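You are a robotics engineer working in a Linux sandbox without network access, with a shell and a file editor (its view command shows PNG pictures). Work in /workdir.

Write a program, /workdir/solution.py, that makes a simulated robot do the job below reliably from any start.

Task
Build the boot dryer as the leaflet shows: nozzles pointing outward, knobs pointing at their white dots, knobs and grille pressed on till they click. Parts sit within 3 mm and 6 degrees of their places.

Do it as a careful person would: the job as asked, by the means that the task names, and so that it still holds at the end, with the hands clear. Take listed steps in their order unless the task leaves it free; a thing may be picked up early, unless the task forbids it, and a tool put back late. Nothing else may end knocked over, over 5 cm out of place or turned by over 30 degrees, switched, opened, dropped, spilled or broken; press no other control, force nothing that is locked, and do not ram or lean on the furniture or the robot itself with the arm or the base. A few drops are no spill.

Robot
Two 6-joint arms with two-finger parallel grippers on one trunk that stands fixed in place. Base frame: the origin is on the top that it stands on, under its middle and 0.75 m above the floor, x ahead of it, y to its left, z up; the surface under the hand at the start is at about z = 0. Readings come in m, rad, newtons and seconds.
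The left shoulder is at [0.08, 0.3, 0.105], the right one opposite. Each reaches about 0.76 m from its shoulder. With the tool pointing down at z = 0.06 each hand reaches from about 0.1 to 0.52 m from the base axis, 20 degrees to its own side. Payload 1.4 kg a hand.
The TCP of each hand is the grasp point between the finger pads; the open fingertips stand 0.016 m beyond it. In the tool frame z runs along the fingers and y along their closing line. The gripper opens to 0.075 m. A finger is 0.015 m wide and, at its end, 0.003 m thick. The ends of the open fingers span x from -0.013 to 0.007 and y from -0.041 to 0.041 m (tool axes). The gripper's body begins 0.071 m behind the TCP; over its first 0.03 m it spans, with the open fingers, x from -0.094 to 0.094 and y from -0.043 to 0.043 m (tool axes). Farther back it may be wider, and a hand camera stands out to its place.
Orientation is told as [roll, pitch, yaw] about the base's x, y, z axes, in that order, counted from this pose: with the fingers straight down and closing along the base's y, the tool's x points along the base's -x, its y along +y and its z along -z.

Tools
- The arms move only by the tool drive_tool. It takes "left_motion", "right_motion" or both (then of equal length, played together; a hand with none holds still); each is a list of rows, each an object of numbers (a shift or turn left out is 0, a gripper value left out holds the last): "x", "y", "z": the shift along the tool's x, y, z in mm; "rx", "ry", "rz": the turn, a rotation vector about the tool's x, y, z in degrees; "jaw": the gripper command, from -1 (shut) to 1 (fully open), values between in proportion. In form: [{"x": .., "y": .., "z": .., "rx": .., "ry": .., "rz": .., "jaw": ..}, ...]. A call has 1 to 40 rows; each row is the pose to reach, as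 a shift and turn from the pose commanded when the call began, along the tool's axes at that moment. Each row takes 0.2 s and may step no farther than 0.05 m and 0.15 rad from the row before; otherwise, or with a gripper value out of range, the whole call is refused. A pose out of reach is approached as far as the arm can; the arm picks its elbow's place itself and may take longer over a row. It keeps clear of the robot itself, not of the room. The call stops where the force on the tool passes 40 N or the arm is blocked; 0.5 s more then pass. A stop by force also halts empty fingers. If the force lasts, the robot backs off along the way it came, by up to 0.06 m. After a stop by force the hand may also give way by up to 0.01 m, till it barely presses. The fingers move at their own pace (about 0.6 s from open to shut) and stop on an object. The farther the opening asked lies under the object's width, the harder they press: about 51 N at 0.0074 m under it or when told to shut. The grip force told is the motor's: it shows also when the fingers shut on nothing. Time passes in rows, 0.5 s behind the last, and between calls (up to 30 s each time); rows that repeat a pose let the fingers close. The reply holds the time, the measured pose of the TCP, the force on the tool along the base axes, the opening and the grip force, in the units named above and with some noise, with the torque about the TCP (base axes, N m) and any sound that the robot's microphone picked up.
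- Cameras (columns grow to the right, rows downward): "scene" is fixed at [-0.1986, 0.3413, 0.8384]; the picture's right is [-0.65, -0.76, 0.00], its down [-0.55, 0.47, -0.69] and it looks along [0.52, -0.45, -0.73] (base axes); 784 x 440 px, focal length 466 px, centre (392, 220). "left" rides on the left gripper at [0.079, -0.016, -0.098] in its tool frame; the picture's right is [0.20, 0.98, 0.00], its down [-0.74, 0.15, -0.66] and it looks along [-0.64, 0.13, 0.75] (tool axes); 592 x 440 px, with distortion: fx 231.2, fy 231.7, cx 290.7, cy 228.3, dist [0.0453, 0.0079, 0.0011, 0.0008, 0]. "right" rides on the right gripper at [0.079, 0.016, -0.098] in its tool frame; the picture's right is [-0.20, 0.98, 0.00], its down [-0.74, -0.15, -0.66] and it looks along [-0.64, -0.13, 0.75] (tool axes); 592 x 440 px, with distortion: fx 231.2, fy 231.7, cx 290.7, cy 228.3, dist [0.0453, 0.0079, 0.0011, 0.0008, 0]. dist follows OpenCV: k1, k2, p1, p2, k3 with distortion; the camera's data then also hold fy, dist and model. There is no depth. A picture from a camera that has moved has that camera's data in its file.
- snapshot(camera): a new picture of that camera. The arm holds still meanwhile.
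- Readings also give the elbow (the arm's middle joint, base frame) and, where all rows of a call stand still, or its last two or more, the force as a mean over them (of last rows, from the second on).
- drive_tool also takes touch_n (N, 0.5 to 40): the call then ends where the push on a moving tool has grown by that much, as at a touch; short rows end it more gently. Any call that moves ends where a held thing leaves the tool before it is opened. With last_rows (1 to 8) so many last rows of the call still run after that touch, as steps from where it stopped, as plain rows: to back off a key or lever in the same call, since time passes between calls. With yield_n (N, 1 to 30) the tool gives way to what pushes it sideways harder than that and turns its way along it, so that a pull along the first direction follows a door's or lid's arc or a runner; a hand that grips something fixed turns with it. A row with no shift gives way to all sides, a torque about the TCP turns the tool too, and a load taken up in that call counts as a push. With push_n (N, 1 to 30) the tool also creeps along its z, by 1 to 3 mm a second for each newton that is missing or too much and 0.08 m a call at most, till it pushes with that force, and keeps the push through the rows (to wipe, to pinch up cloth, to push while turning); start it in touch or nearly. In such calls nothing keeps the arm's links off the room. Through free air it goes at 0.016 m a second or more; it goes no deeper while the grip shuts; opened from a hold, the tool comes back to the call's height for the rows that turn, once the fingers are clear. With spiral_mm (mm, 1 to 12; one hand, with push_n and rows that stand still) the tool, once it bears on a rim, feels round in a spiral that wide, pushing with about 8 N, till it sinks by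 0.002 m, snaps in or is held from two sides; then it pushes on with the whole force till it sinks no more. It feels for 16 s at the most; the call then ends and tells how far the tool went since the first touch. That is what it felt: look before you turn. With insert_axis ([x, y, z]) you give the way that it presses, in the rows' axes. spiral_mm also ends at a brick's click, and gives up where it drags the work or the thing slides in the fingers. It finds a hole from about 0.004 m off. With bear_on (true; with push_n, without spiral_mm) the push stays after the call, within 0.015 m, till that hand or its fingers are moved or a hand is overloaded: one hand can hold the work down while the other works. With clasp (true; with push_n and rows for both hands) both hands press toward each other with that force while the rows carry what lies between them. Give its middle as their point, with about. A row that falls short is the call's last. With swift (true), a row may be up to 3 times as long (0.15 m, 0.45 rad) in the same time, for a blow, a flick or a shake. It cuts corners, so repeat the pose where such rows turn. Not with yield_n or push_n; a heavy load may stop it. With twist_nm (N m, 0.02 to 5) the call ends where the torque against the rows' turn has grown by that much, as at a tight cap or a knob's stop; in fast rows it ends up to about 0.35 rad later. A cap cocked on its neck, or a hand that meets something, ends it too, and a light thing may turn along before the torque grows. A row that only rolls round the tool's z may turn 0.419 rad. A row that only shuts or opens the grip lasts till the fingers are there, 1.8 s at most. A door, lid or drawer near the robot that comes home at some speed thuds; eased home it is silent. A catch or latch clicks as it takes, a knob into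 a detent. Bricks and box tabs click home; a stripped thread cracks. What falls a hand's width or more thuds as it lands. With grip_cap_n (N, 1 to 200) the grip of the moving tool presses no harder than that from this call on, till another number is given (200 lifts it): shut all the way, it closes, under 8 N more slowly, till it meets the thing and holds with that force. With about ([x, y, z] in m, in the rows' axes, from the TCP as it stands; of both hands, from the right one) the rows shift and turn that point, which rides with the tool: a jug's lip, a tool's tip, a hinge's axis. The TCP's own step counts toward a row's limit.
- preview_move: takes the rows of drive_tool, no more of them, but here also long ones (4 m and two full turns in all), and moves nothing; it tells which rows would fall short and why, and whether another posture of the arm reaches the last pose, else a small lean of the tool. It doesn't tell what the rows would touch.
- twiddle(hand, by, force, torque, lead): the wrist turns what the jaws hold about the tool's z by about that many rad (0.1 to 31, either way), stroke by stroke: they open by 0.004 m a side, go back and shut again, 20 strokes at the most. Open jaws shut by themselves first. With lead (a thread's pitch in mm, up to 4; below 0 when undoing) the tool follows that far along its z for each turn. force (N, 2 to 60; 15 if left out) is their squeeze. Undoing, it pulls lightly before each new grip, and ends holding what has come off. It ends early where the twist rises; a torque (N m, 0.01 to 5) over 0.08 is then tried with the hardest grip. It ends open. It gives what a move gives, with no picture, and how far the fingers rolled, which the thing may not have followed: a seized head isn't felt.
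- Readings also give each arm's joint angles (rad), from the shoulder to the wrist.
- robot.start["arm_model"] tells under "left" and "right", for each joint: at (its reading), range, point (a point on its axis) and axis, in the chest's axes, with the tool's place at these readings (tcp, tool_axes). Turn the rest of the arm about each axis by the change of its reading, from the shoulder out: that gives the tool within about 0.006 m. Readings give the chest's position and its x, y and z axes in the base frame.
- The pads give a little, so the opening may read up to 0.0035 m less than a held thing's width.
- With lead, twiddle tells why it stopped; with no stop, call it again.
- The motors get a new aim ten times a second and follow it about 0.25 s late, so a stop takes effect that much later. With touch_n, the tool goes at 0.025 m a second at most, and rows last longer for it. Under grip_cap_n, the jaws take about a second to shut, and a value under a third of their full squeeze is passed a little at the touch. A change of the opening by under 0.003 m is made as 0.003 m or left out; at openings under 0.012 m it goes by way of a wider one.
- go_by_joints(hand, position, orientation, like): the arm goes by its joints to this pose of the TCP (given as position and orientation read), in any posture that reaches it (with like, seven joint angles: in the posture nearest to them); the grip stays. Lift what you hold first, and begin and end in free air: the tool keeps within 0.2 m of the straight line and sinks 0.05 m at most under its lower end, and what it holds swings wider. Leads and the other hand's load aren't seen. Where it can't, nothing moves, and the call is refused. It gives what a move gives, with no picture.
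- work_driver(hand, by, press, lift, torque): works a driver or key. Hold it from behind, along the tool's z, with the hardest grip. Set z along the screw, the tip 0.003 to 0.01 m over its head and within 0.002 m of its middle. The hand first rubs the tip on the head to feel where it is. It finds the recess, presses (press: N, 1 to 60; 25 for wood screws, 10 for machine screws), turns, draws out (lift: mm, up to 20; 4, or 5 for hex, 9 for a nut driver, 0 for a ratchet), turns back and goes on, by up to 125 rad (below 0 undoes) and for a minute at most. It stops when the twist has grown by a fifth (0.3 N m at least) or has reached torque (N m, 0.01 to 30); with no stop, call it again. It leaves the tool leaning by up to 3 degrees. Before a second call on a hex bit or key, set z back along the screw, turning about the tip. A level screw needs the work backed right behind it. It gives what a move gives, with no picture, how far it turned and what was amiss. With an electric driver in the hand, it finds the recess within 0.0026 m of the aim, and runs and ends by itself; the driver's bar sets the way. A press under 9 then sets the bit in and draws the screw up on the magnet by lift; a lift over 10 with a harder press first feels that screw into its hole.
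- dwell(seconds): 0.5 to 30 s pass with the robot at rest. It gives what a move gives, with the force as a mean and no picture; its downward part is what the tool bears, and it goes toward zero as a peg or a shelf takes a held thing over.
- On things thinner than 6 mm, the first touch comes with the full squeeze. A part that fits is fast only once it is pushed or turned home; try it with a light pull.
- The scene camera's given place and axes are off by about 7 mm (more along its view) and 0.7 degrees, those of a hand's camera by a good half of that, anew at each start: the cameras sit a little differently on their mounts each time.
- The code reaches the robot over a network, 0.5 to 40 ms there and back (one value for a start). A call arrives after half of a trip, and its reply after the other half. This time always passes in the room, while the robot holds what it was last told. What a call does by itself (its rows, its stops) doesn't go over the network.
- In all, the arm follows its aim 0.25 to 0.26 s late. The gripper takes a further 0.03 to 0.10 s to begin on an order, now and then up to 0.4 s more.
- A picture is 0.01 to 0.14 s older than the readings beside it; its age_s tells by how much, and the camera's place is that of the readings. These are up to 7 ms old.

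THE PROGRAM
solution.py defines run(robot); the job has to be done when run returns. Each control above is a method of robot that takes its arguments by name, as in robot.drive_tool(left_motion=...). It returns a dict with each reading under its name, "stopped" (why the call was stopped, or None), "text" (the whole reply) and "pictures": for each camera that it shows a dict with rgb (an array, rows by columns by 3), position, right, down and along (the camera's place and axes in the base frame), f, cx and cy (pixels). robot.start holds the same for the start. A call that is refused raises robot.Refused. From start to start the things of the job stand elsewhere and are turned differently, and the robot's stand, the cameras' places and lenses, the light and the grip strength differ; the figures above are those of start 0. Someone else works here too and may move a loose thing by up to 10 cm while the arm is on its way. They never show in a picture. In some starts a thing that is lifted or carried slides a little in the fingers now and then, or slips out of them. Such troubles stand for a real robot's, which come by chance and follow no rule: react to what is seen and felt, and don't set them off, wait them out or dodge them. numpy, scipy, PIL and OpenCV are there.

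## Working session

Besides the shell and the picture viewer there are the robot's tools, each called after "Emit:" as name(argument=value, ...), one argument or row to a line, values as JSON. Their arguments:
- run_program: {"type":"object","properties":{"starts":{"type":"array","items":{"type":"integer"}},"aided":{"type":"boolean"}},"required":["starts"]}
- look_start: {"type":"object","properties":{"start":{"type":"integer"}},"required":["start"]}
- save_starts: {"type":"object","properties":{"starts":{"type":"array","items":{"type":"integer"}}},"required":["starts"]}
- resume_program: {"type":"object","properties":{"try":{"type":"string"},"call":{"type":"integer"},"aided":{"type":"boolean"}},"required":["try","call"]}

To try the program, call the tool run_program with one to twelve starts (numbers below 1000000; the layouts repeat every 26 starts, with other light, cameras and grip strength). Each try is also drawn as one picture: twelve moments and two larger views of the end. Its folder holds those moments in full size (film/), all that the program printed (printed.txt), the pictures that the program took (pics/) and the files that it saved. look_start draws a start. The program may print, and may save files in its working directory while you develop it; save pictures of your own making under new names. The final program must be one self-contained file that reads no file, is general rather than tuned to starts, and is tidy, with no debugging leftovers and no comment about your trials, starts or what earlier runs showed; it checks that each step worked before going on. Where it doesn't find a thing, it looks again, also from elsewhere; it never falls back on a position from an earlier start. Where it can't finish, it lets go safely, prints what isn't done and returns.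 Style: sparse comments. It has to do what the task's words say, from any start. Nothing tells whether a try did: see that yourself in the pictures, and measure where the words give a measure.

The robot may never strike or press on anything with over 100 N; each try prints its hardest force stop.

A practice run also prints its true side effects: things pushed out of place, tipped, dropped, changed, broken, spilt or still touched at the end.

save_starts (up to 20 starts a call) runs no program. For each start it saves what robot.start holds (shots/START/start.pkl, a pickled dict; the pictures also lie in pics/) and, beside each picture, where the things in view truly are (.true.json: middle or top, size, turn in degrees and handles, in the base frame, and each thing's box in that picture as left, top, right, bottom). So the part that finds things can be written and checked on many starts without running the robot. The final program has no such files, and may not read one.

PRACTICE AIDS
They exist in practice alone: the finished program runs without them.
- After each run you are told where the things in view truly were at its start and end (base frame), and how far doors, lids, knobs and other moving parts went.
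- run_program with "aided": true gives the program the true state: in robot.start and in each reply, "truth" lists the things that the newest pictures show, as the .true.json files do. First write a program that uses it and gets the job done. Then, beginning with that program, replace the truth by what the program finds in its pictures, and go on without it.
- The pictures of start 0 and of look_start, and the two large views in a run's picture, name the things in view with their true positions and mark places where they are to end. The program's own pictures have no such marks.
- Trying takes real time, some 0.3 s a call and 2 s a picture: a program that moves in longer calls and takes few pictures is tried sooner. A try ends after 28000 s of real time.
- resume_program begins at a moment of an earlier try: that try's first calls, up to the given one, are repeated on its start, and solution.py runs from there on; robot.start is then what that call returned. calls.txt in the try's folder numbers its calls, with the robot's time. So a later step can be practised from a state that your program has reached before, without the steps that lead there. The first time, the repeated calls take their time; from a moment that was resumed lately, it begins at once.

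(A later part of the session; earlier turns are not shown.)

```bash
cd /workdir/runs; grep -A7 -m2 'CARRY cedar' 027_start78/debug.txt | cut -c1-130; echo; grep -A5 'CARRY cedar' 027_start80/debug.txt | cut -c1-130 | tail -6; grep -A5 'CARRY cedar' 027_start89/debug.txt | cut -c1-130; grep -A14 -m1 'CARRY timer' 027_start91/debug.txt | cut -c1-250 | tail -3; grep -m2 'out of reach' 027_start91/debug.txt | cut -c1-300
```

```text
587s CARRY cedar block right relay from [ 129. -257.] to [ 139. -185.] yaw 89 tilt -6 w 40 score 31 keep 5 wall 568
    measure 57 approach cedar block [-0.9 -0.  -0.9 -0.1  0.   0.7] 0.54 70
    measure 57 review timer knob [-0.1 -0.8 -0.9 -0.   0.   0.3] 0.77 52
!! 597:F ould come too near the robot@approach
597s CARRY cedar block right relay from [ 129. -258.] to [  51. -123.] yaw 122 tilt -24 w 40 score 29 keep 5 wall 581
    measure 59 approach cedar block [ 0.6  0.9  0.  -0.   0.   0.4] 0.67 40
    measure 59 review timer knob [-0.5 -0.1 -0.4 -0.   0.   0.1] 0.76 61
!! 603:F ould come too near the robot@approach
603s CARRY cedar block right relay from [ 128. -257.] to [  56. -127.] yaw 113 tilt -30 w 40 score 6 keep 5 wall 589
    measure 61 approach cedar block [-0.9 -0.5 -0.2 -0.1 -0.  -0.3] 0.64 70
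    measure 61 review timer knob [ 0.9 -0.9 -0.1 -0.   0.   0.2] 0.78 61
    measure 62 approach cedar block [ 0.8  0.2  0.4  0.   0.  -0.4] 0.68 40

139s CARRY cedar block left place from [ 103. -175.] to [97.  0.] yaw -90 tilt 30 w 40 score 71 keep 17 wall 107
    measure 28 approach cedar block [0.5 1.7 1.  0.  0.  0.3] 0.55 50
    measure 29 approach cedar block [ 0.7  0.1 -1.1  0.1  0.   0.7] 0.56 70
      settle True [-0.2  0.1  1.8] [-0.   0.1  0.1]
      settle True [-0.2  0.7  0.7] [-0.1  0.1 -0. ]
    grasp gap 0.0 force 52.0
180s CARRY cedar block right relay from [ -11. -357.] to [  91. -472.] yaw 115 tilt -54 w 40 score 30 keep 5 wall 142
    measure 34 approach cedar block [-1.1 -8.5  0.9 -0.  -0.   1.9] 0.37 55
!! 198:F ould come too near the robot@approach
!! 336:GUARD g
      text ["right hand out of reach, approached as far as the arm can: row 10 (row 10: the arm would meet the robot's body; short by 0.004 m and 0.017 rad)"]
      press 15 [-4.2  1.2 -3.8] z 45.6 F [0.4, 0.2, 12.7] False
      text ["right hand out of reach, approached as far as the arm can: row 10 (row 10: the arm would meet the robot's body; short by 0.004 m and 0.017 rad)"]
      text ["right hand out of reach, approached as far as the arm can: row 2 (row 2: the arm would meet the robot's body; short by 0.005 m and 0.017 rad)"]
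```

```bash
cd /workdir; ls; wc -l src/*.py; cat dev/config.json; ls runs 2>/dev/null | tail -5; ls dev
```

```text
build.py
d1
dev
pics
runs
shots
solution.py
src
start0
v
   177 src/00_head.py
   284 src/10_shapes.py
   245 src/20_vision.py
   119 src/30_calibration.py
   166 src/40_arm.py
   125 src/50_space.py
   162 src/60_parts.py
   267 src/65_scene.py
   144 src/70_finding.py
   340 src/80_survey.py
   330 src/90_builder.py
  2359 total
{"78":["boot"],"80":["cedar"],"86":["shoe"],"89":["extension"],"91":["air tube"],"93":["drip","boot"],"81":["cedar","shoe"],"84":["heat","air tube"],"88":["grille","extension"],"94":["filter","shoe"]}
027_start88
027_start89
027_start91
027_start93
027_start94
__pycache__
ba.py
ba2.py
ba3.py
ba4.py
config.json
core.py
debug.py
exp1.py
exp2.py
exp3.py
exp4.py
guard_b.pkl
guard_in.pkl
guard_x.npy
kin.py
load.py
mont.py
mv.py
ov.py
prev_rows.pkl
shapes.py
show.py
show2.py
sub.py
sv.py
t1.py
t10.py
t11.py
t12.py
t13.py
t14.py
t15.py
t16.py
t17.py
t18.py
t19.py
t2.py
t20.py
t21.py
t22.py
t23.py
t24.py
t25.py
t26.py
t27.py
t28.py
t29.py
t3.py
t30.py
t31.py
t32.py
t33.py
t34.py
t35.py
t36.py
t37.py
t38.py
t39.py
t4.py
t40.py
t41.py
t42.py
t43.py
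t44.py
t45.py
t46.py
t47.py
t48.py
t49.py
t5.py
t50.py
t51.py
t52.py
t53.py
t54.py
t55.py
t6.py
t7.py
vis.py
x.py
zoom.py
```

```bash
cd /workdir; cat src/00_head.py src/10_shapes.py
```

```text
"""Builds the boot dryer from its loose parts.

The hand cameras calibrate the arms on the dryer's base. Each part is then found, gripped, measured
in the fingers, lined up over its place, pushed home and checked by fitting its shape to the pictures.
Lengths are in metres, angles in radians, poses are 4 x 4 matrices in the robot's base frame.
"""
import copy
import itertools
from contextlib import suppress
from dataclasses import dataclass
from functools import cached_property, lru_cache
from types import SimpleNamespace

import cv2
import numpy as np
from scipy.interpolate import BPoly
from scipy.spatial import ConvexHull
from scipy.spatial.transform import Rotation

MM = 0.001
DEG = np.pi / 180
X, Y, Z = np.eye(3)


class Failed(Exception):
    """Something went wrong that another try may put right."""


class Stuck(Exception):
    """There is nothing left to try."""


# ---------------------------------------------------------------- geometry

def norm(v):
    return np.linalg.norm(v, axis=-1)


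def unit(v):
    return v / np.maximum(norm(v), 1e-12)[..., None]


def wrap(angle, period=2 * np.pi):
    return (angle + period / 2) % period - period / 2


def shift(p):
    p = np.asarray(p, float)
    T = np.tile(np.eye(4), p.shape[:-1] + (1, 1))
    T[..., :3, 3] = p
    return T


def turn(axis, angle):
    angle = np.asarray(angle, float)
    T = np.tile(np.eye(4), angle.shape + (1, 1))
    i, j = (axis + 1) % 3, (axis + 2) % 3
    T[..., i, i] = T[..., j, j] = np.cos(angle)
    T[..., j, i] = np.sin(angle)
    T[..., i, j] = -np.sin(angle)
    return T


def standing(x, y, yaw=0.0, z=0.0):
    return shift([x, y, z]) @ turn(2, yaw)


def inv(T):
    out = np.zeros_like(T)
    out[..., :3, :3] = np.swapaxes(T[..., :3, :3], -1, -2)
    out[..., :3, 3] = -np.einsum('...ji,...j->...i', T[..., :3, :3], T[..., :3, 3])
    out[..., 3, 3] = 1
    return out


def apply(T, points):
    return points @ np.swapaxes(T[..., :3, :3], -1, -2) + T[..., None, :3, 3]


def from_twist(x):
    T = shift(x[:3])
    T[:3, :3] = Rotation.from_rotvec(x[3:]).as_matrix()
    return T


def to_twist(T):
    return np.r_[T[:3, 3], Rotation.from_matrix(T[:3, :3]).as_rotvec()]


def adjoint(T):
    R = T[:3, :3]
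    return np.block([[R, np.cross(T[:3, 3], R.T).T], [np.zeros((3, 3)), R]])


def heading(T):
    return np.arctan2(T[..., 1, 0], T[..., 0, 0])


def lean(T):
    return np.arccos(np.clip(T[..., 2, 2], -1, 1))


def circle(n):
    a = (np.arange(n) + 0.5) * 2 * np.pi / n
    return np.c_[np.cos(a), np.sin(a), np.zeros(n)]


def grid(*axes):
    return np.stack(np.meshgrid(*axes, indexing='ij'), -1)


def between(a, b, n):
    return np.linspace(a, b, 2 * n + 1)[1::2]


# ---------------------------------------------------------------- arm kinematics

DOWN = np.diag([-1.0, 1, -1, 1])
SHOULDER = {'left': shift([0.06, 0.3, 0.105]), 'right': shift([0.06, -0.3, 0.105])}
JOINT_AXES = (2, 1, 1, 1, 0, 2)
LINKS = shift([[0, 0, 0], [0.02, 0, 0], [0, 0, 0.264], [-0.06, 0, 0.245], [0, 0, 0.074], [0, 0, 0]])
FLANGE = shift([0.044, 0, 0.1663])
RANGE = {hand: np.array([[low, -1.53, 0.04, -1.535, -1.535, -2.055], [high, 2.05, 3.05, 1.535, 1.535, 2.055]])
         for hand, low, high in (('left', -3.0, 2.55), ('right', -2.55, 3.0))}
MOUNT = {
    hand: from_twist(np.r_[0.0786, 0.0162 * side, -0.0975, Rotation.from_matrix(
        [[-0.2029 * side, -0.7384, -0.6431], [0.9792, -0.1531 * side, -0.1332 * side],
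         [0, -0.6567, 0.7542]]).as_rotvec()])
    for hand, side in (('left', -1), ('right', 1))}


def chain(root, q):
    """Frames of the six joints and of the tool, for one posture or many."""
    frames, T = [], root
    for k, axis in enumerate(JOINT_AXES):
        T = T @ LINKS[k] @ turn(axis, q[..., k])
        frames.append(T)
    return frames + [T @ FLANGE]


def joint_twists(back, frames):
    """Per radian of each joint, the twist of the frame whose inverse is back."""
    return np.array([adjoint(back @ T)[:, 3 + axis] for T, axis in zip(frames, JOINT_AXES)]).T


def solve_joints(root, tool):
    """The elbow-up posture for a tool pose; NaN where it is out of reach."""
    wrist = inv(root) @ tool @ inv(FLANGE)
    x, y, z = np.moveaxis(wrist[..., :3, 3], -1, 0)
    swing = np.arctan2(y, x)
    M = turn(2, -swing) @ wrist
    tip = np.arcsin(np.clip(-M[..., 1, 2], -1, 1))
    pitch = (np.arctan2(M[..., 0, 2], M[..., 2, 2]) + 0.5) % (2 * np.pi) - 0.5
    roll = heading(inv(turn(1, pitch) @ turn(0, tip)) @ M)
    r = np.hypot(x, y) - 0.02 - 0.074 * np.sin(pitch)
    h = z - 0.074 * np.cos(pitch)
    a, b = 0.264, np.hypot(0.06, 0.245)
    c = (r * r + h * h - a * a - b * b) / (2 * a * b)
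    bend = np.arccos(np.where(np.abs(c) < 1, c, np.nan))
    lift = np.arctan2(r, h) - np.arctan2(b * np.sin(bend), a + b * np.cos(bend))
    elbow = bend + np.arctan2(0.06, 0.245)
    return np.stack([swing, lift, elbow, pitch - lift - elbow, tip, roll], -1)


def joint_room(hand, q):
    """Least distance from a joint limit or from a stretched elbow."""
    low, high = RANGE[hand]
    return np.nan_to_num(np.minimum(np.minimum(q - low, high - q).min(-1), (q[..., 2] - 0.5) / 3), nan=-1.0)


def in_range(hand, q, margin):
    return np.clip(q, RANGE[hand][0] + margin, RANGE[hand][1] - margin)


def pointing(position, yaw, tilt):
    """A tool pose whose fingers lean by tilt from straight down toward the heading yaw."""
    return shift(position) @ turn(2, yaw) @ turn(1, -np.asarray(tilt)) @ DOWN


# ---------------------------------------------------------------- shapes

def slab(low, high, corner=0.0):
    """A block: its pose, its half sizes and the radius of its four upright corners."""
    return shift(np.add(low, high) / 2), np.subtract(high, low) / 2, corner


def post(a, b, radius):
    T = shift(np.add(a, b) / 2)
    T[:3, :3] = Rotation.align_vectors([np.subtract(b, a)], [Z])[0].as_matrix()
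    return T, np.array([radius, radius, norm(np.subtract(b, a)) / 2]), radius


def distance(blocks, points, reach=0.08):
    """Signed distance from each point to the nearest block, at most reach."""
    flat = points.reshape(-1, 3).T.astype(np.float32)
    out = np.full(flat.shape[1], reach)
    for T, half, corner in blocks if flat.size else ():
        size = np.abs(T[:3, :3]) @ half + reach
        near = np.flatnonzero((np.abs(flat - T[:3, 3:].astype(np.float32)) < size[:, None]).all(0))
        if len(near):
            x, y, z = np.abs(T[:3, :3].T @ (flat[:, near] - T[:3, 3:])) - (half - [corner, corner, 0])[:, None]
            side = np.hypot(x.clip(0), y.clip(0)) + np.maximum(x, y).clip(None, 0) - corner
            gap = np.hypot(side.clip(0), z.clip(0)) + np.maximum(side, z).clip(None, 0)
            out[near] = np.minimum(out[near], gap)
    return out.reshape(points.shape[:-1])


class Shape:
    """A thing's edges, its curved outlines, the convex solids that hide things and the blocks that bound it.

    Built in millimetres. A line's sign is +1 where its outer side is the brighter one, -1 where it is
    the darker one and 0 where either may be; it shows only from the side that `face` points to.
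    A line with a fillet is a rounded right-angled corner.
    """

    def __init__(self):
        self.lines, self.sweeps, self.solids, self.blocks = [], [], [], []
        self.colour = None

    def line(self, points, tangent, outward, sign=0, face=(0, 0, 0), fillet=0):
        tangent, outward, face = (np.broadcast_to(np.array(v, float), points.shape) for v in (tangent, outward, face))
        sign, fillet = np.full((2, len(points)), [[sign], [fillet * MM]])
        self.lines.append((points * MM, unit(tangent), unit(outward), sign, face, fillet))

    def segment(self, a, b, outward, n, sign=0, face=(0, 0, 0), fillet=0):
        self.line(between(a, b, n), np.subtract(b, a), outward, sign, face, fillet)

    def rim(self, r, z, up, n, fillet):
        """The rounded upper (up is +1) or lower (-1) end of an upright rod."""
        u = circle(n)
        self.line(u * r + z * Z, np.cross(Z, u), u + up * Z, fillet=fillet)

    def ring(self, r, z, n, sign=0, side=0, at=(0, 0)):
        """A circle on a top face (side 0), or only its near (+1) or far (-1) half."""
        u = circle(n)
        self.line(u * r + [*at, z], np.cross(Z, u), u, sign, side * u if side else Z)

    def sweep(self, centres, axes, radii, slopes):
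        self.sweeps.append((centres * MM, axes, radii * MM, slopes))

    def solid(self, corners):
        corners = np.asarray(corners, float) * MM
        self.solids.append((corners, np.unique(ConvexHull(corners).equations.round(7), axis=0)))

    def rod(self, r, z0, z1, n, at=(0, 0), r1=None):
        r1 = r1 or r
        self.sweep(between([*at, z0], [*at, z1], n), np.tile(Z, (n, 1)), between(r, r1, n),
                   np.full(n, (r1 - r) / (z1 - z0)))
        self.solid(np.r_[circle(16) * r + [*at, z0], circle(16) * r1 + [*at, z1]])
        self.blocks.append(post(np.array([*at, z0]) * MM, np.array([*at, z1]) * MM, r * MM))

    def can(self, r, height, top, foot, n, m, r1=None):
        """A rod from the ground up, with fillets at its top and its foot."""
        self.rod(r, 0, height, n, r1=r1)
        self.rim(r1 or r, height, 1, m, top)
        self.rim(r, 0, -1, m, foot)

    def box(self, hx, hy, z0, z1, top, foot, side, n):
        for k, (j, z, fillet) in itertools.product((1, -1), ((1, z1, top), (-1, z0, foot))):
            self.segment((2 - hx, k * hy, z), (hx - 2, k * hy, z), (0, k, j), n, fillet=fillet)
            self.segment((k * hx, 2 - hy, z), (k * hx, hy - 2, z), (k, 0, j), n // 3, fillet=fillet)
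            self.segment((k * hx, j * hy, z0 + 2), (k * hx, j * hy, z1 - 2), (k, j, 0), n, fillet=side)
        self.solid(list(itertools.product((hx, -hx), (hy, -hy), (z0, z1))))
        self.blocks.append(slab(np.array([-hx, -hy, z0]) * MM, np.array([hx, hy, z1]) * MM))

    def finish(self):
        self.lines = [np.concatenate(column) for column in zip(*self.lines)]
        self.sweeps = [np.concatenate(column) for column in zip(*self.sweeps)]
        self.corners = np.concatenate([corners for corners, _ in self.solids])
        self.middle = (self.corners.min(0) + self.corners.max(0)) / 2
        return self

    def blocks_at(self, pose):
        return [(pose @ T, half, corner) for T, half, corner in self.blocks]

    def probes(self, scale=1.0, grow=0.0):
        """Points all over the shape's blocks, shrunk or grown."""
        ring = np.r_[circle(8), [0 * Z]]
        return np.concatenate([apply(T, ((ring if corner else np.sign(ring)) + k * Z) * (half * scale + grow))
                               for T, half, corner in self.blocks
                               for k in np.linspace(-1, 1, 2 + int(half[2] / 0.015))])

    def edges(self, eye):
        """Edge points as seen from eye, their normals across the line of sight, signs and visibility."""
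        points, tangent, outward, sign, face, fillet = self.lines
        ray = unit(points - eye)
        normal = np.cross(ray, tangent)
        shown = ((face * ray).sum(1) <= 0) & (norm(normal) > 0.12)
        normal = unit(normal) * np.where((normal * outward).sum(1) < 0, -1, 1)[:, None]
        points = points + fillet[:, None] * (normal - np.sqrt(2) * outward)
        shown &= (fillet == 0) | ((normal * outward).sum(1) > np.sqrt(0.5))
        if self.sweeps:
            centres, axes, radii, slopes = self.sweeps
            along = ((eye - centres) * axes).sum(1)
            across = eye - centres - along[:, None] * axes
            c = ((radii + slopes * along) / np.maximum(norm(across), 1e-6)).clip(-1, 1)[:, None]
            for k in (1, -1):
                u = c * unit(across) + k * np.sqrt(1 - c * c) * np.cross(axes, unit(across))
                points = np.r_[points, centres + radii[:, None] * u]
                normal = np.r_[normal, unit(u - slopes[:, None] * axes)]
                shown = np.r_[shown, np.abs(c[:, 0]) < 0.97]
                sign = np.r_[sign, 0 * radii]
        return points, normal, sign, shown

    def hides(self, eye, points, grow=-0.7 * MM):
        hidden = np.zeros(len(points), bool)
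        for _, planes in self.solids:
            rate = (points - eye) @ planes[:, :3].T
            t = -(planes[:, :3] @ eye + planes[:, 3] - grow) / np.where(np.abs(rate) < 1e-12, 1e-12, rate)
            hidden |= np.where(rate < 0, t, 0).max(1) < np.where(rate < 0, 1, t).min(1).clip(None, 1)
        return hidden


DECK, SPIGOT_TOP = 49.8, 84
SPIGOTS = [(68.2, 85.2), (68.2, -85.2), (-68, 85.2), (-68, -85.2)]
WELL_X, SLOT_X, HEAT_X, TIMER_X = 30.1, 97, -37.7, -91.9


def dryer_shape(r=15.3, vent=11.65, bar=1.2, well=24.25, lip=55.85, wall=26.9, sx=7.45, sy=20.8, edge=1.05):
    s = Shape()
    hx, hy, corner = 120, 135, 22.3
    for z, inset, side in ((DECK - 0.4, 0.4, -1), (DECK - edge, 0.2, 1), (4.1, 0, 1)):
        for k, u in enumerate(np.split(circle(24), 4)):
            centre = [(hx - corner) * (1, -1, -1, 1)[k], (hy - corner) * (1, 1, -1, -1)[k], z]
            s.line(u * (corner - inset) + centre, np.cross(Z, u), u, 0, side * u)
        for k in (1, -1):
            x, y = k * (hx - inset), k * (hy - inset)
            s.segment((x, corner - hy, z), (x, hy - corner, z), k * X, 30, 0, side * k * X)
            s.segment((corner - hx, y, z), (hx - corner, y, z), k * Y, 26, 0, side * k * Y)
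    rim = circle(16) * corner + np.sign(circle(16)) * [hx - corner, hy - corner, 0]
    s.solid(np.r_[rim + 4.1 * Z, rim + (DECK - 0.4) * Z])
    s.blocks.append(slab(np.array([-hx, -hy, 0]) * MM, np.array([hx, hy, DECK]) * MM, corner * MM))
    s.blocks.append(post(WELL_X * MM * X, np.array([WELL_X, 0, 56]) * MM, 27 * MM))
    for x, y in SPIGOTS:
        s.rod(r, DECK, SPIGOT_TOP - 1.5, 8, (x, y))
        s.ring(r, DECK, 24, side=1, at=(x, y))
        s.ring(vent, SPIGOT_TOP, 24, 1, at=(x, y))
        for a, b in itertools.product((X, -X), (Y, -Y)):
            for out, run in ((a, b), (b, a)):
                start = np.array([x, y, SPIGOT_TOP]) + bar * out
                s.segment(start + 3 * run, start + 10 * run, out, 2, -1, Z)
    s.ring(well, lip, 48, 1, at=(WELL_X, 0))
    s.ring(wall, DECK, 40, side=1, at=(WELL_X, 0))
    for k in (1, -1):
        s.segment((SLOT_X + k * sx, -18, DECK), (SLOT_X + k * sx, 18, DECK), k * X, 10, 1, Z)
        s.segment((SLOT_X - 5, k * sy, DECK), (SLOT_X + 5, k * sy, DECK), k * Y, 4, 1, Z)
    for x in (HEAT_X, TIMER_X):
        s.ring(3.04, DECK, 16, -1, at=(x, 23))
        s.ring(2.6, 57, 8, -1, at=(x, 0))
    return s.finish()


def tube_shape(height, r, step, length=19.85, spigot=15.45, ledge=1.1, foot=0.1, top=3.7, vent=11.55):
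    s = Shape()
    shoulder = height - length
    s.can(r, shoulder, ledge, foot, int(height // 6), 40)
    s.ring(step, shoulder, 40, side=1)
    s.rod(spigot, shoulder, height - 1.5, 5)
    s.rim(spigot, height, 1, 32, top)
    s.ring(vent, height, 24, 1)
    return s.finish()


def cup_shape(wall=12.9, top=0.1, foot=1.4, inner=27.7, hub=20.16, hole=15.8):
    s = Shape()
    s.can(30, wall, top, foot, 4, 56)
    s.ring(inner, wall, 48, 1)
    s.ring(hub, 14, 40, -1)
    s.ring(hole, 14, 40, 1)
    s.solid(np.r_[circle(16) * hub, circle(16) * hub + 14 * Z])
    return s.finish()


def grille_shape(r=29.87, height=21.6, top=2.5, foot=0.4, first=24.15, pitch=5.51, width=2.54):
    s = Shape()
    s.can(r, height, top, foot, 6, 56)
    for k in range(3):
        s.ring(first - k * pitch, height, 24, 1)
        s.ring(first - k * pitch - width, height, 24, -1)
    return s.finish()


def filter_shape(r=23.9, disc=12.4, top=0.5, foot=2.8, green=20.8, level=12.2, hx=16, hy=3, fin=1):
    s = Shape()
    s.can(r, disc, top, foot, 3, 48)
    s.ring(green, level, 40, 1)
    s.box(hx, hy, level, 28, fin, 0.1, fin, 6)
    return s.finish()


def cedar_shape(hx=20, hy=6.85, height=45, top=2.7, foot=1, side=0.1):
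    s = Shape()
    s.box(hx, hy, 0, height, top, foot, side, 15)
    return s.finish()


def knob_shape(r, r1, end, top=2.6, foot=0.2, height=18.5, start=1.6, half=1.75, level=18.2):
    s = Shape()
    s.can(r, height, top, foot, 6, 32, r1)
    for k in (1, -1):
        s.segment((start + 1, k * half, level), (end - 1, k * half, level), k * Y, 8, -1, Z)
    s.segment((start, -0.5, level), (start, 0.5, level), -X, 1, -1, Z)
    return s.finish()


def nozzle_shape(spine, mouth, radii=(18.45, 17.2, 20.05, 11.27), collar=32, foot=0.3, r=18.72):
    """A collar and a spout that follows a cubic Bezier curve; spine holds x and z of its last three points."""
    s = Shape()
    s.rod(r, 0, collar, 8)
    s.rim(r, 0, -1, 40, foot)
    curve = BPoly(np.c_[np.insert([(0, collar), *spine], 1, 0, 1), radii][:, None], [0, 1])

    def stations(t):
        value, speed = curve(t), curve(t, 1)
        return value[:, :3], unit(speed[:, :3]), value[:, 3], speed[:, 3] / norm(speed[:, :3])

    s.sweep(*stations(between(0, 1, 18)))
    centres, axes, radii, _ = stations(np.linspace(0, 1, 5))
    spokes = [circle(24) @ [np.cross(Y, axis), Y, axis] for axis in axes]
    rings = [centre + r * u for centre, r, u in zip(centres, radii, spokes)]
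    for k in range(4):
        s.solid(np.r_[rings[k], rings[k + 1]])
        s.blocks.append(post(centres[k] * MM, centres[k + 1] * MM, radii[k:k + 2].mean() * MM))
    out, tangent = spokes[-1], np.cross(axes[-1], spokes[-1])
    s.line(rings[-1], tangent, out + axes[-1], fillet=0.1)
    if mouth:
        s.line(centres[-1] + mouth * out, tangent, out, 1, axes[-1])
    return s.finish()


def leaflet_shape(half=206, length=295, tip=28 * DEG):
    s = Shape()
    top = length * np.array([np.sin(tip), 0, np.cos(tip)])
    s.segment(-half * Y, half * Y, -top, 40)
    s.segment(top - half * Y, top + half * Y, top, 20)
    for k in (1, -1):
        s.segment(k * half * Y, top + k * half * Y, k * Y, 25)
    s.solid([a + k * half * Y for a in (0 * top, top, top * [1, 0, 0]) for k in (1, -1)])
    T, size, corner = slab(np.array([0, -half, 0]) * MM, np.array([20, half, length]) * MM)
    s.blocks.append((turn(1, tip) @ T, size, corner))
    return s.finish()


def finger_shape(side):
    """One finger in the tool frame with the jaws shut; side is the sign of its y."""
    s = Shape()
    tip = [(6, 0, 16), (2, 0, 16), (6, 3, 16), (2, 3, 16)]
    knee = [(6, 0, 3), (-10, 0, 6), (6, 5, 3), (-10, 5, 6)]
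    root = [(10, 3, -60), (-68, 3, -48), (10, 24, -58), (-68, 24, -48)]
    plate = [(10, 3, -70), (-68, 3, -70), (10, 24, -70), (-68, 24, -70)]
    for lower, upper in ((tip, knee), (knee, root), (root, plate)):
        s.solid(np.array(lower + upper) * [1, side, 1])
    s.segment((6, 0, 0), (6, 0, 1), X, 1)
    return s.finish()


DRYER = dryer_shape()
LEAFLET = leaflet_shape()
FINGERS = {side: finger_shape(side) for side in (1, -1)}
PALM = Shape()
PALM.solid(list(itertools.product((13, -94), (55, -55), (-69, -110))))
```

```bash
cd /workdir; cat src/20_vision.py src/30_calibration.py
```

```text
# ---------------------------------------------------------------- pictures

# Log ratios of red and of blue to green, and log green, all relative to the table's wood; then their spreads.
COLOURS = {'wood': [(0, 0, -0.1), (0.035, 0.045, 0.35)],
           'black': [(-0.15, 0.27, -0.95), (0.06, 0.07, 0.35)],
           'white': [(-0.17, 0.27, 0.15), (0.045, 0.05, 0.3)],
           'blue': [(-0.5, 0.68, -0.75), (0.17, 0.13, 0.4)],
           'green': [(-0.62, -0.05, -0.3), (0.16, 0.1, 0.3)],
           'orange': [(0.54, -0.46, -0.47), (0.08, 0.22, 0.35)],
           'brown': [(0.25, -0.06, -0.54), (0.05, 0.045, 0.3)],
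           'red': [(0.8, 0.19, -0.85), (0.2, 0.08, 0.4)]}
GREYS, WARM = ('black', 'white', 'green'), ('orange', 'brown', 'red')
LABEL = {name: k for k, name in enumerate([*COLOURS, 'other', 'unseen'])}


class View:
    """A picture with its lens: `image` has heightened colours, `free` marks usable pixels, `pose` is calibrated."""

    def __init__(self, camera, picture):
        self.camera = camera
        self.rgb = picture['rgb']
        plain = self.smooth()
        self.image = 2.5 * plain - 1.5 * plain.mean(2, keepdims=True)
        self.focal = np.array([picture['f'], picture.get('fy', picture['f'])])
        self.centre = np.array([picture['cx'], picture['cy']]) - 0.5
        self.dist = np.array(picture.get('dist', np.zeros(5)), float)
        self.read = shift(picture['position'])
        axes = np.array([picture['right'], picture['down'], picture['along']]).T
        self.read[:3, :3] = Rotation.from_matrix(axes).as_matrix()
        self.pose, self.q, self.way = self.read, None, None
        self.free, self.masks = np.ones(self.rgb.shape[:2], np.uint8), {}

    def smooth(self):
        return cv2.GaussianBlur(self.rgb.astype(np.float32), (0, 0), 0.7)

    @cached_property
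    def labels(self):
        """The colour that each pixel has."""
        red, green, blue = np.moveaxis(np.log(self.smooth() + 6), 2, 0)
        tone = np.array([red - green, blue - green, green])
        wood = (np.abs(tone[0] - 0.25) < 0.15) & (np.abs(tone[1] + 0.45) < 0.25)
        tone -= np.median(tone[:, wood], 1)[:, None, None] if wood.any() else 0
        cost = [sum(((layer - m) / s) ** 2 + 2 * np.log(s) for layer, m, s in zip(tone, mean, spread))
                for mean, spread in COLOURS.values()]
        labels = np.argmin(cost + [np.zeros_like(red)], 0).astype(np.uint8)
        return np.where(self.free, labels, LABEL['unseen']).astype(np.uint8)

    def may_be(self, colour):
        """For each pixel, whether a thing of this colour could look like that."""
        if colour not in self.masks:
            family = GREYS if colour in GREYS else WARM if colour in WARM else (colour,)
            unlike = np.isin(self.labels, [LABEL[other] for other in COLOURS if other not in family])
            self.masks[colour] = (~unlike).astype(np.uint8) * 255
        return self.masks[colour]

    def lookup(self, image, points, outside):
        """The values of an image at points in the room."""
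        seen = apply(inv(self.pose), points)
        u, v = np.moveaxis(np.rint(self.pixels(seen)).astype(int), -1, 0)
        h, w = image.shape
        inside = (seen[..., 2] > 0.02) & (u >= 0) & (u < w) & (v >= 0) & (v < h)
        return np.where(inside, image[v.clip(0, h - 1), u.clip(0, w - 1)], outside)

    def pixels(self, points):
        depth = np.maximum(points[..., 2], 1e-3)
        x, y = (points[..., 0] / depth).clip(-3, 3), (points[..., 1] / depth).clip(-3, 3)
        k1, k2, p1, p2, k3 = self.dist
        r2 = x * x + y * y
        k = 1 + r2 * (k1 + r2 * (k2 + r2 * k3))
        return np.stack([x * k + 2 * p1 * x * y + p2 * (r2 + 2 * x * x),
                         y * k + p1 * (r2 + 2 * y * y) + 2 * p2 * x * y], -1) * self.focal + self.centre

    def usable(self, uv):
        h, w = self.free.shape
        u, v = np.moveaxis(np.rint(uv).astype(int), -1, 0)
        return (u > 2) & (u < w - 3) & (v > 3) & (v < h - 3) & (self.free[v.clip(0, h - 1), u.clip(0, w - 1)] > 0)

    def on_screen(self, points, normals):
        """Pixels of edge points, their normals in the picture, and pixels per metre along these."""
        uv = self.pixels(points)
        tangent = unit(self.pixels(points + 1e-4 * np.cross(normals, unit(points))) - uv)
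        across = np.c_[tangent[:, 1], -tangent[:, 0]]
        scale = ((self.pixels(points + 1e-4 * normals) - uv) * across).sum(1) / 1e-4
        return uv, across * np.sign(scale)[:, None], np.abs(scale)

    def blot(self, centres, radii):
        """Marks what these balls cover as unusable."""
        seen = apply(inv(self.pose), centres)
        for (u, v), depth, r in zip(self.pixels(seen), seen[:, 2], radii):
            if depth > 0.12:
                cv2.circle(self.free, (round(u), round(v)), round((r + 0.006) * self.focal[0] / depth), 0, -1)

    def paint(self, canvas, shape, T, value):
        """Fills the outline of a shape at pose T in the camera's frame."""
        for corners, _ in shape.solids:
            points = apply(T, corners)
            if points[:, 2].min() > 0.005:
                hull = cv2.convexHull(np.rint(self.pixels(points) * 8).astype(np.int32))
                cv2.fillConvexPoly(canvas, hull, value, shift=3)


def sample(image, uv):
    uv = uv.astype(np.float32)
    return cv2.remap(image, uv[..., 0], uv[..., 1], cv2.INTER_LINEAR, borderMode=cv2.BORDER_REPLICATE)


def find_steps(view, uv, across, sign, reach, colour):
    """Offset and weight of the likeliest step along each short line; outlines have the colour on their inside."""
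    if not len(uv):
        return np.zeros(0), np.zeros(0)
    k = np.arange(-reach - 1.5, reach + 1.6, 0.5)
    line = uv[:, None] + k[:, None] * across[:, None]
    beside = np.c_[-across[:, 1], across[:, 0]][:, None]
    profile = sum(sample(view.image, line + j * beside) for j in (-1, 0, 1)) / 3
    step, k = profile[:, 4:] - profile[:, :-4], k[2:-2]
    size = np.where(sign[:, None] == 0, np.sqrt((step ** 2).mean(2)), np.maximum(step.mean(2) * sign[:, None], 0))
    mid = size[:, 1:-1]
    peak = 1.0 * ((mid >= size[:, :-2]) & (mid > size[:, 2:]))
    if colour:
        inside = sample(view.may_be(colour), line[:, 3:-3] - 2.2 * across[:, None]) / 255
        peak *= np.where(sign[:, None] == 0, 0.2 + 0.8 * inside, 1)
    each, best = np.arange(len(uv)), (peak * mid / (mid + 12) * np.exp(-0.5 * (k[1:-1] / reach) ** 2)).argmax(1)
    a, b, c = (size[each, best + j] for j in range(3))
    offset = k[best + 1] + 0.25 * (a - c) / np.minimum(a - 2 * b + c, -1e-6)
    return offset, peak[each, best] * (b > 3) * b ** 2 / (b ** 2 + 100)


def visible_edges(view, shape, T, blockers=()):
    eye = inv(T)[:3, 3]
    points, normals, sign, shown = shape.edges(eye)
    seen = apply(T, points)
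    keep = np.flatnonzero(shown & (seen[:, 2] > 0.03) & view.usable(view.pixels(seen)))
    keep = keep[~shape.hides(eye, points[keep])]
    for other, pose in blockers:
        back = inv(pose)
        keep = keep[~other.hides(back[:3, 3], apply(back, seen[keep]), 1 * MM)]
    return seen[keep], normals[keep] @ T[:3, :3].T, sign[keep], keep


class Edges:
    """A shape's edges at pose T in the camera's frame, matched to the picture within reach pixels.

    A small twist x of the shape in the camera's frame should make `rows @ x` equal `offset`.
    """

    def __init__(self, view, shape, T, reach, blockers=()):
        points, normals, sign, self.index = visible_edges(view, shape, T, blockers)
        self.uv, across, scale = view.on_screen(points, normals)
        self.offset, self.weight = find_steps(view, self.uv, across, sign, reach, shape.colour)
        self.rows = np.c_[normals, np.cross(points, normals)] * scale[:, None]
        self.hits = (self.weight * np.exp(-0.5 * (self.offset / 0.8) ** 2)).sum()


@dataclass
class Fit:
    pose: np.ndarray
    information: np.ndarray
    hits: float
    count: int
    surprise: float

    @property
    def share(self):
        return self.hits / (self.count + 5)

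    @property
    def score(self):
        return self.hits - 0.35 * self.count - self.surprise


def fit(shape, pose, spread, sights, reaches=(6, 4, 3, 2, 2), start=np.zeros(6)):
    """Refines a pose on the edges in one or more pictures, beginning a twist away from it.

    spread is the covariance of a twist in the shape's own frame. Each sight is a view, the transform from
    the pose's frame to its camera, and the (shape, pose in that camera) pairs that may be in the way.
    """
    prior, total, pose = np.linalg.inv(spread), start, pose @ from_twist(start)
    for reach in reaches:
        found = [Edges(view, shape, T @ pose, reach, blockers) for view, T, blockers in sights]
        rows = np.concatenate([e.rows @ adjoint(T @ pose) for e, (_, T, _) in zip(found, sights)])
        offset = np.concatenate([e.offset for e in found])
        weight = np.concatenate([e.weight for e in found])
        x = np.zeros(6)
        for scale in reach / np.array([1.5, 2.5, 3.5, 4]):
            w = weight / (1 + ((offset - rows @ x) / scale) ** 2) ** 2 / max(scale, 1) ** 2
            information = rows.T @ (rows * w[:, None])
            x = np.linalg.solve(information + prior, rows.T @ (w * offset) - prior @ total)
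        pose, total = pose @ from_twist(x), total + x
    found = [Edges(view, shape, T @ pose, 2, blockers) for view, T, blockers in sights]
    hits, count = sum(e.hits for e in found), sum(len(e.offset) for e in found)
    return Fit(pose, information, hits, count, total @ prior @ total)


@lru_cache(1)
def edge_maps(view):
    """How well each pixel matches an edge of each of 16 directions: signed ones first, then either sign."""
    smooth = cv2.GaussianBlur(np.log(np.maximum(view.image.mean(2), 0) + 20), (0, 0), 1.2)
    gx, gy = cv2.Sobel(smooth, cv2.CV_32F, 1, 0) / 8, cv2.Sobel(smooth, cv2.CV_32F, 0, 1) / 8
    size = np.hypot(gx, gy) + 1e-6
    gain = size / (size + 0.02) * (view.free > 0)
    maps = []
    for dx, dy, _ in turn(2, np.arange(16) * np.pi / 8)[:, :3, 0].tolist():
        match = np.maximum((gx * dx + gy * dy) / size, 0) ** 2
        maps.append(cv2.GaussianBlur(cv2.dilate(match * match * match * gain, np.ones((3, 3))), (0, 0), 1.5))
    maps = np.pad((255 * np.array(maps)).astype(np.uint8), ((0, 0), (1, 1), (1, 1)))
    return np.r_[maps, np.maximum(maps, np.roll(maps, 8, 0))]


def best_guesses(view, shape, T, twists, count, blockers=()):
    """Of many small twists of a shape at pose T in the camera's frame, those that fit best and differ."""
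    points, normals, sign, _ = visible_edges(view, shape, T, blockers)
    if len(points) < 8:
        return twists[:1]
    some = slice(None, None, 1 + len(points) // 200)
    points, normals, sign = points[some], normals[some], sign[some]
    across = view.on_screen(points, normals)[1]
    layer = np.rint(np.arctan2(across[:, 1], across[:, 0]) * 8 / np.pi + 8 * (sign < 0)).astype(int) % 16
    moves = shift(twists[:, :3])
    moves[:, :3, :3] = Rotation.from_rotvec(twists[:, 3:]).as_matrix()
    uv = view.pixels(apply(T @ moves @ inv(T), points))
    u, v = np.moveaxis(np.rint(uv).astype(int) + 1, -1, 0)
    maps = edge_maps(view)
    score = maps[layer + 16 * (sign == 0), v.clip(0, maps.shape[1] - 1), u.clip(0, maps.shape[2] - 1)].mean(1)
    chosen = []
    for _ in range(count):
        chosen.append(score.argmax())
        score[norm(uv[:, ::8] - uv[chosen[-1], ::8]).mean(1) < 5] = -1
    return twists[chosen]


def search_fit(shape, view, T, spread, rng, blockers=()):
    """Fits a shape near pose T in the camera's frame, from several starts where that pose is unsure."""
    starts, reaches = [np.zeros(6)], [(5, 3, 2, 2)]
    if np.sqrt(spread.diagonal()[:3].max()) * view.focal[0] / norm(T[:3, 3]) > 2:
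        twists = rng.multivariate_normal(np.zeros(6), 1.5 * spread, 4000)
        starts += list(best_guesses(view, shape, T, twists, 5, blockers))
        reaches = [(8, 6, 4, 3, 2, 2), (4, 3, 2, 2)]
    return max((fit(shape, T, 4 * spread, [(view, np.eye(4), blockers)], reach, start)
                for start in starts for reach in reaches), key=lambda found: found.score)


def spread_of(position, tilt, yaw):
    return np.diag(np.r_[np.broadcast_to(position, 3), tilt, tilt, yaw] ** 2)


# ---------------------------------------------------------------- calibration

class Calibration:
    """The dryer's place and all that the readings get wrong, estimated from pictures of the dryer.

    The state holds the dryer's x, y and yaw, the scene camera's error and, for each arm, the error of its
    foot, its joint offsets, the error of its camera's mount, its joints' sag and their backlash.
    """

    ARM = np.r_[[0.025] * 3, [0.01] * 3, [0.04] * 6, [0.004] * 3, [0.006] * 3,
                0, 0.002, 0.003, 0.01, 0.015, 0, [0.002] * 6] + 1e-6
    START = {'scene': 3, 'left': 9, 'right': 39}
    JITTER = spread_of(0.3 * MM, 0.0015, 0.0015)

    def __init__(self):
        self.x = np.r_[0.3, np.zeros(68)]
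        self.cov = np.diag(np.r_[0.1, 0.2, 0.3, [0.007] * 3, [0.01] * 3, self.ARM, self.ARM] ** 2)
        for hand, root in SHOULDER.items():
            self.trust(hand, solve_joints(root, pointing(root[:3, 3] + [0.35, 0, 0.02], 0, 0)), 0.003)
        self.prior = self.x.copy(), self.cov.copy()
        self.samples = []

    def trust(self, hand, q, error):
        """Takes the fingertips' read position at a posture to be right within an error."""
        *frames, tool = chain(SHOULDER[hand], q)
        back, J = inv(tool), np.zeros((3, len(self.x)))
        J[:, self.START[hand]:][:, :12] = np.c_[adjoint(back @ SHOULDER[hand]), joint_twists(back, frames)][:3]
        self.cov -= self.cov @ J.T @ np.linalg.solve(J @ self.cov @ J.T + error ** 2 * np.eye(3), J @ self.cov)

    @property
    def dryer(self):
        return standing(*self.x[:3])

    def terms(self, hand):
        return self.x[self.START[hand]:][:30].reshape(5, 6)

    def root(self, hand):
        return SHOULDER[hand] @ from_twist(self.terms(hand)[0])

    def mount(self, hand):
        return from_twist(self.terms(hand)[2]) @ MOUNT[hand]

    @staticmethod
    def load(q):
        """Roughly the torque that the arm's weight puts on each joint."""
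        upper, fore = q[..., 1], q[..., 1] + q[..., 2]
        hand = fore + q[..., 3]
        wrist = 0.8 * np.sin(hand) + 1.6 * np.sin(hand) * np.cos(q[..., 4])
        elbow = wrist + 5 * np.sin(fore - 0.24)
        none = np.zeros_like(upper)
        return np.stack([none, elbow + 8.4 * np.sin(upper), elbow, wrist, -1.6 * np.cos(hand) * np.sin(q[..., 4]),
                         none], -1)

    def frames(self, hand, q, way=0):
        _, offset, _, sag, lash = self.terms(hand)
        return chain(self.root(hand), q + offset + sag * self.load(q) + lash * way)

    def tool(self, hand, q, way=0):
        return self.frames(hand, q, way)[-1]

    def joints(self, hand, tool):
        """The readings at which the tool truly has this pose."""
        _, offset, _, sag, _ = self.terms(hand)
        q = solve_joints(self.root(hand), tool) - offset
        return q - sag * self.load(q)

    def camera(self, view):
        """The camera's pose, and the twists of the world in it per unit of each state."""
        J = np.zeros((6, len(self.x)))
        k = self.START[view.camera]
        if view.camera == 'scene':
            J[:, k:k + 6] = -np.eye(6)
            return view.read @ from_twist(self.x[k:k + 6]), J
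        frames = self.frames(view.camera, view.q, view.way)
        pose = frames[-1] @ self.mount(view.camera)
        back = inv(pose)
        axes = joint_twists(back, frames)
        J[:, k:k + 30] = -np.hstack([adjoint(back @ self.root(view.camera)), axes, adjoint(back @ frames[-1]),
                                     axes * self.load(view.q), axes * view.way])
        return pose, J

    def expect(self, view, pose, on_dryer=False):
        """A thing's pose in the camera, the derivative of its twist by the state, and the arm's jitter."""
        camera, J = self.camera(view)
        T = inv(camera) @ pose
        J = adjoint(inv(T)) @ J
        if on_dryer:
            J[:, :3] = adjoint(inv(pose) @ shift(self.dryer[:3, 3]))[:, [0, 1, 5]]
        A = adjoint(inv(T) @ shift(0.12 * Z))
        return T, J, A @ self.JITTER @ A.T

    def doubt(self, hand, q):
        """How unsure the dryer's pose would be in a picture from this posture."""
        _, J, jitter = self.expect(SimpleNamespace(camera=hand, q=q, way=0), self.dryer, True)
        return np.linalg.slogdet(J @ self.cov @ J.T + jitter)[1]

    def add(self, view, measured, information):
        """Takes in the dryer's pose as fitted in a camera's frame; pictures that disagree with the rest count less."""
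        camera = SimpleNamespace(camera=view.camera, read=view.read, q=view.q, way=view.way)
        self.samples.append((camera, measured, information))
        mean, cov = self.prior
        for trusted in (camera, camera, None, None):
            A = np.linalg.inv(cov)
            b = A @ (mean - self.x)
            for view, measured, information in self.samples:
                T, J, jitter = self.expect(view, self.dryer, True)
                W, off = information @ np.linalg.inv(np.eye(6) + jitter @ information), to_twist(inv(T) @ measured)
                W /= 1 if view is trusted else 1 + (off @ W @ off / 25) ** 2
                A, b = A + J.T @ W @ J, b + J.T @ W @ off
            self.cov = np.linalg.inv(A)
            self.x = self.x + self.cov @ b

    def loosen(self, distance):
        """Allows for the dryer having slid by about this much."""
        self.cov = self.cov.copy()
        self.cov[:3, :3] += np.diag([1, 1, 25]) * distance ** 2
        self.prior, self.samples = (self.x.copy(), self.cov.copy()), []
```

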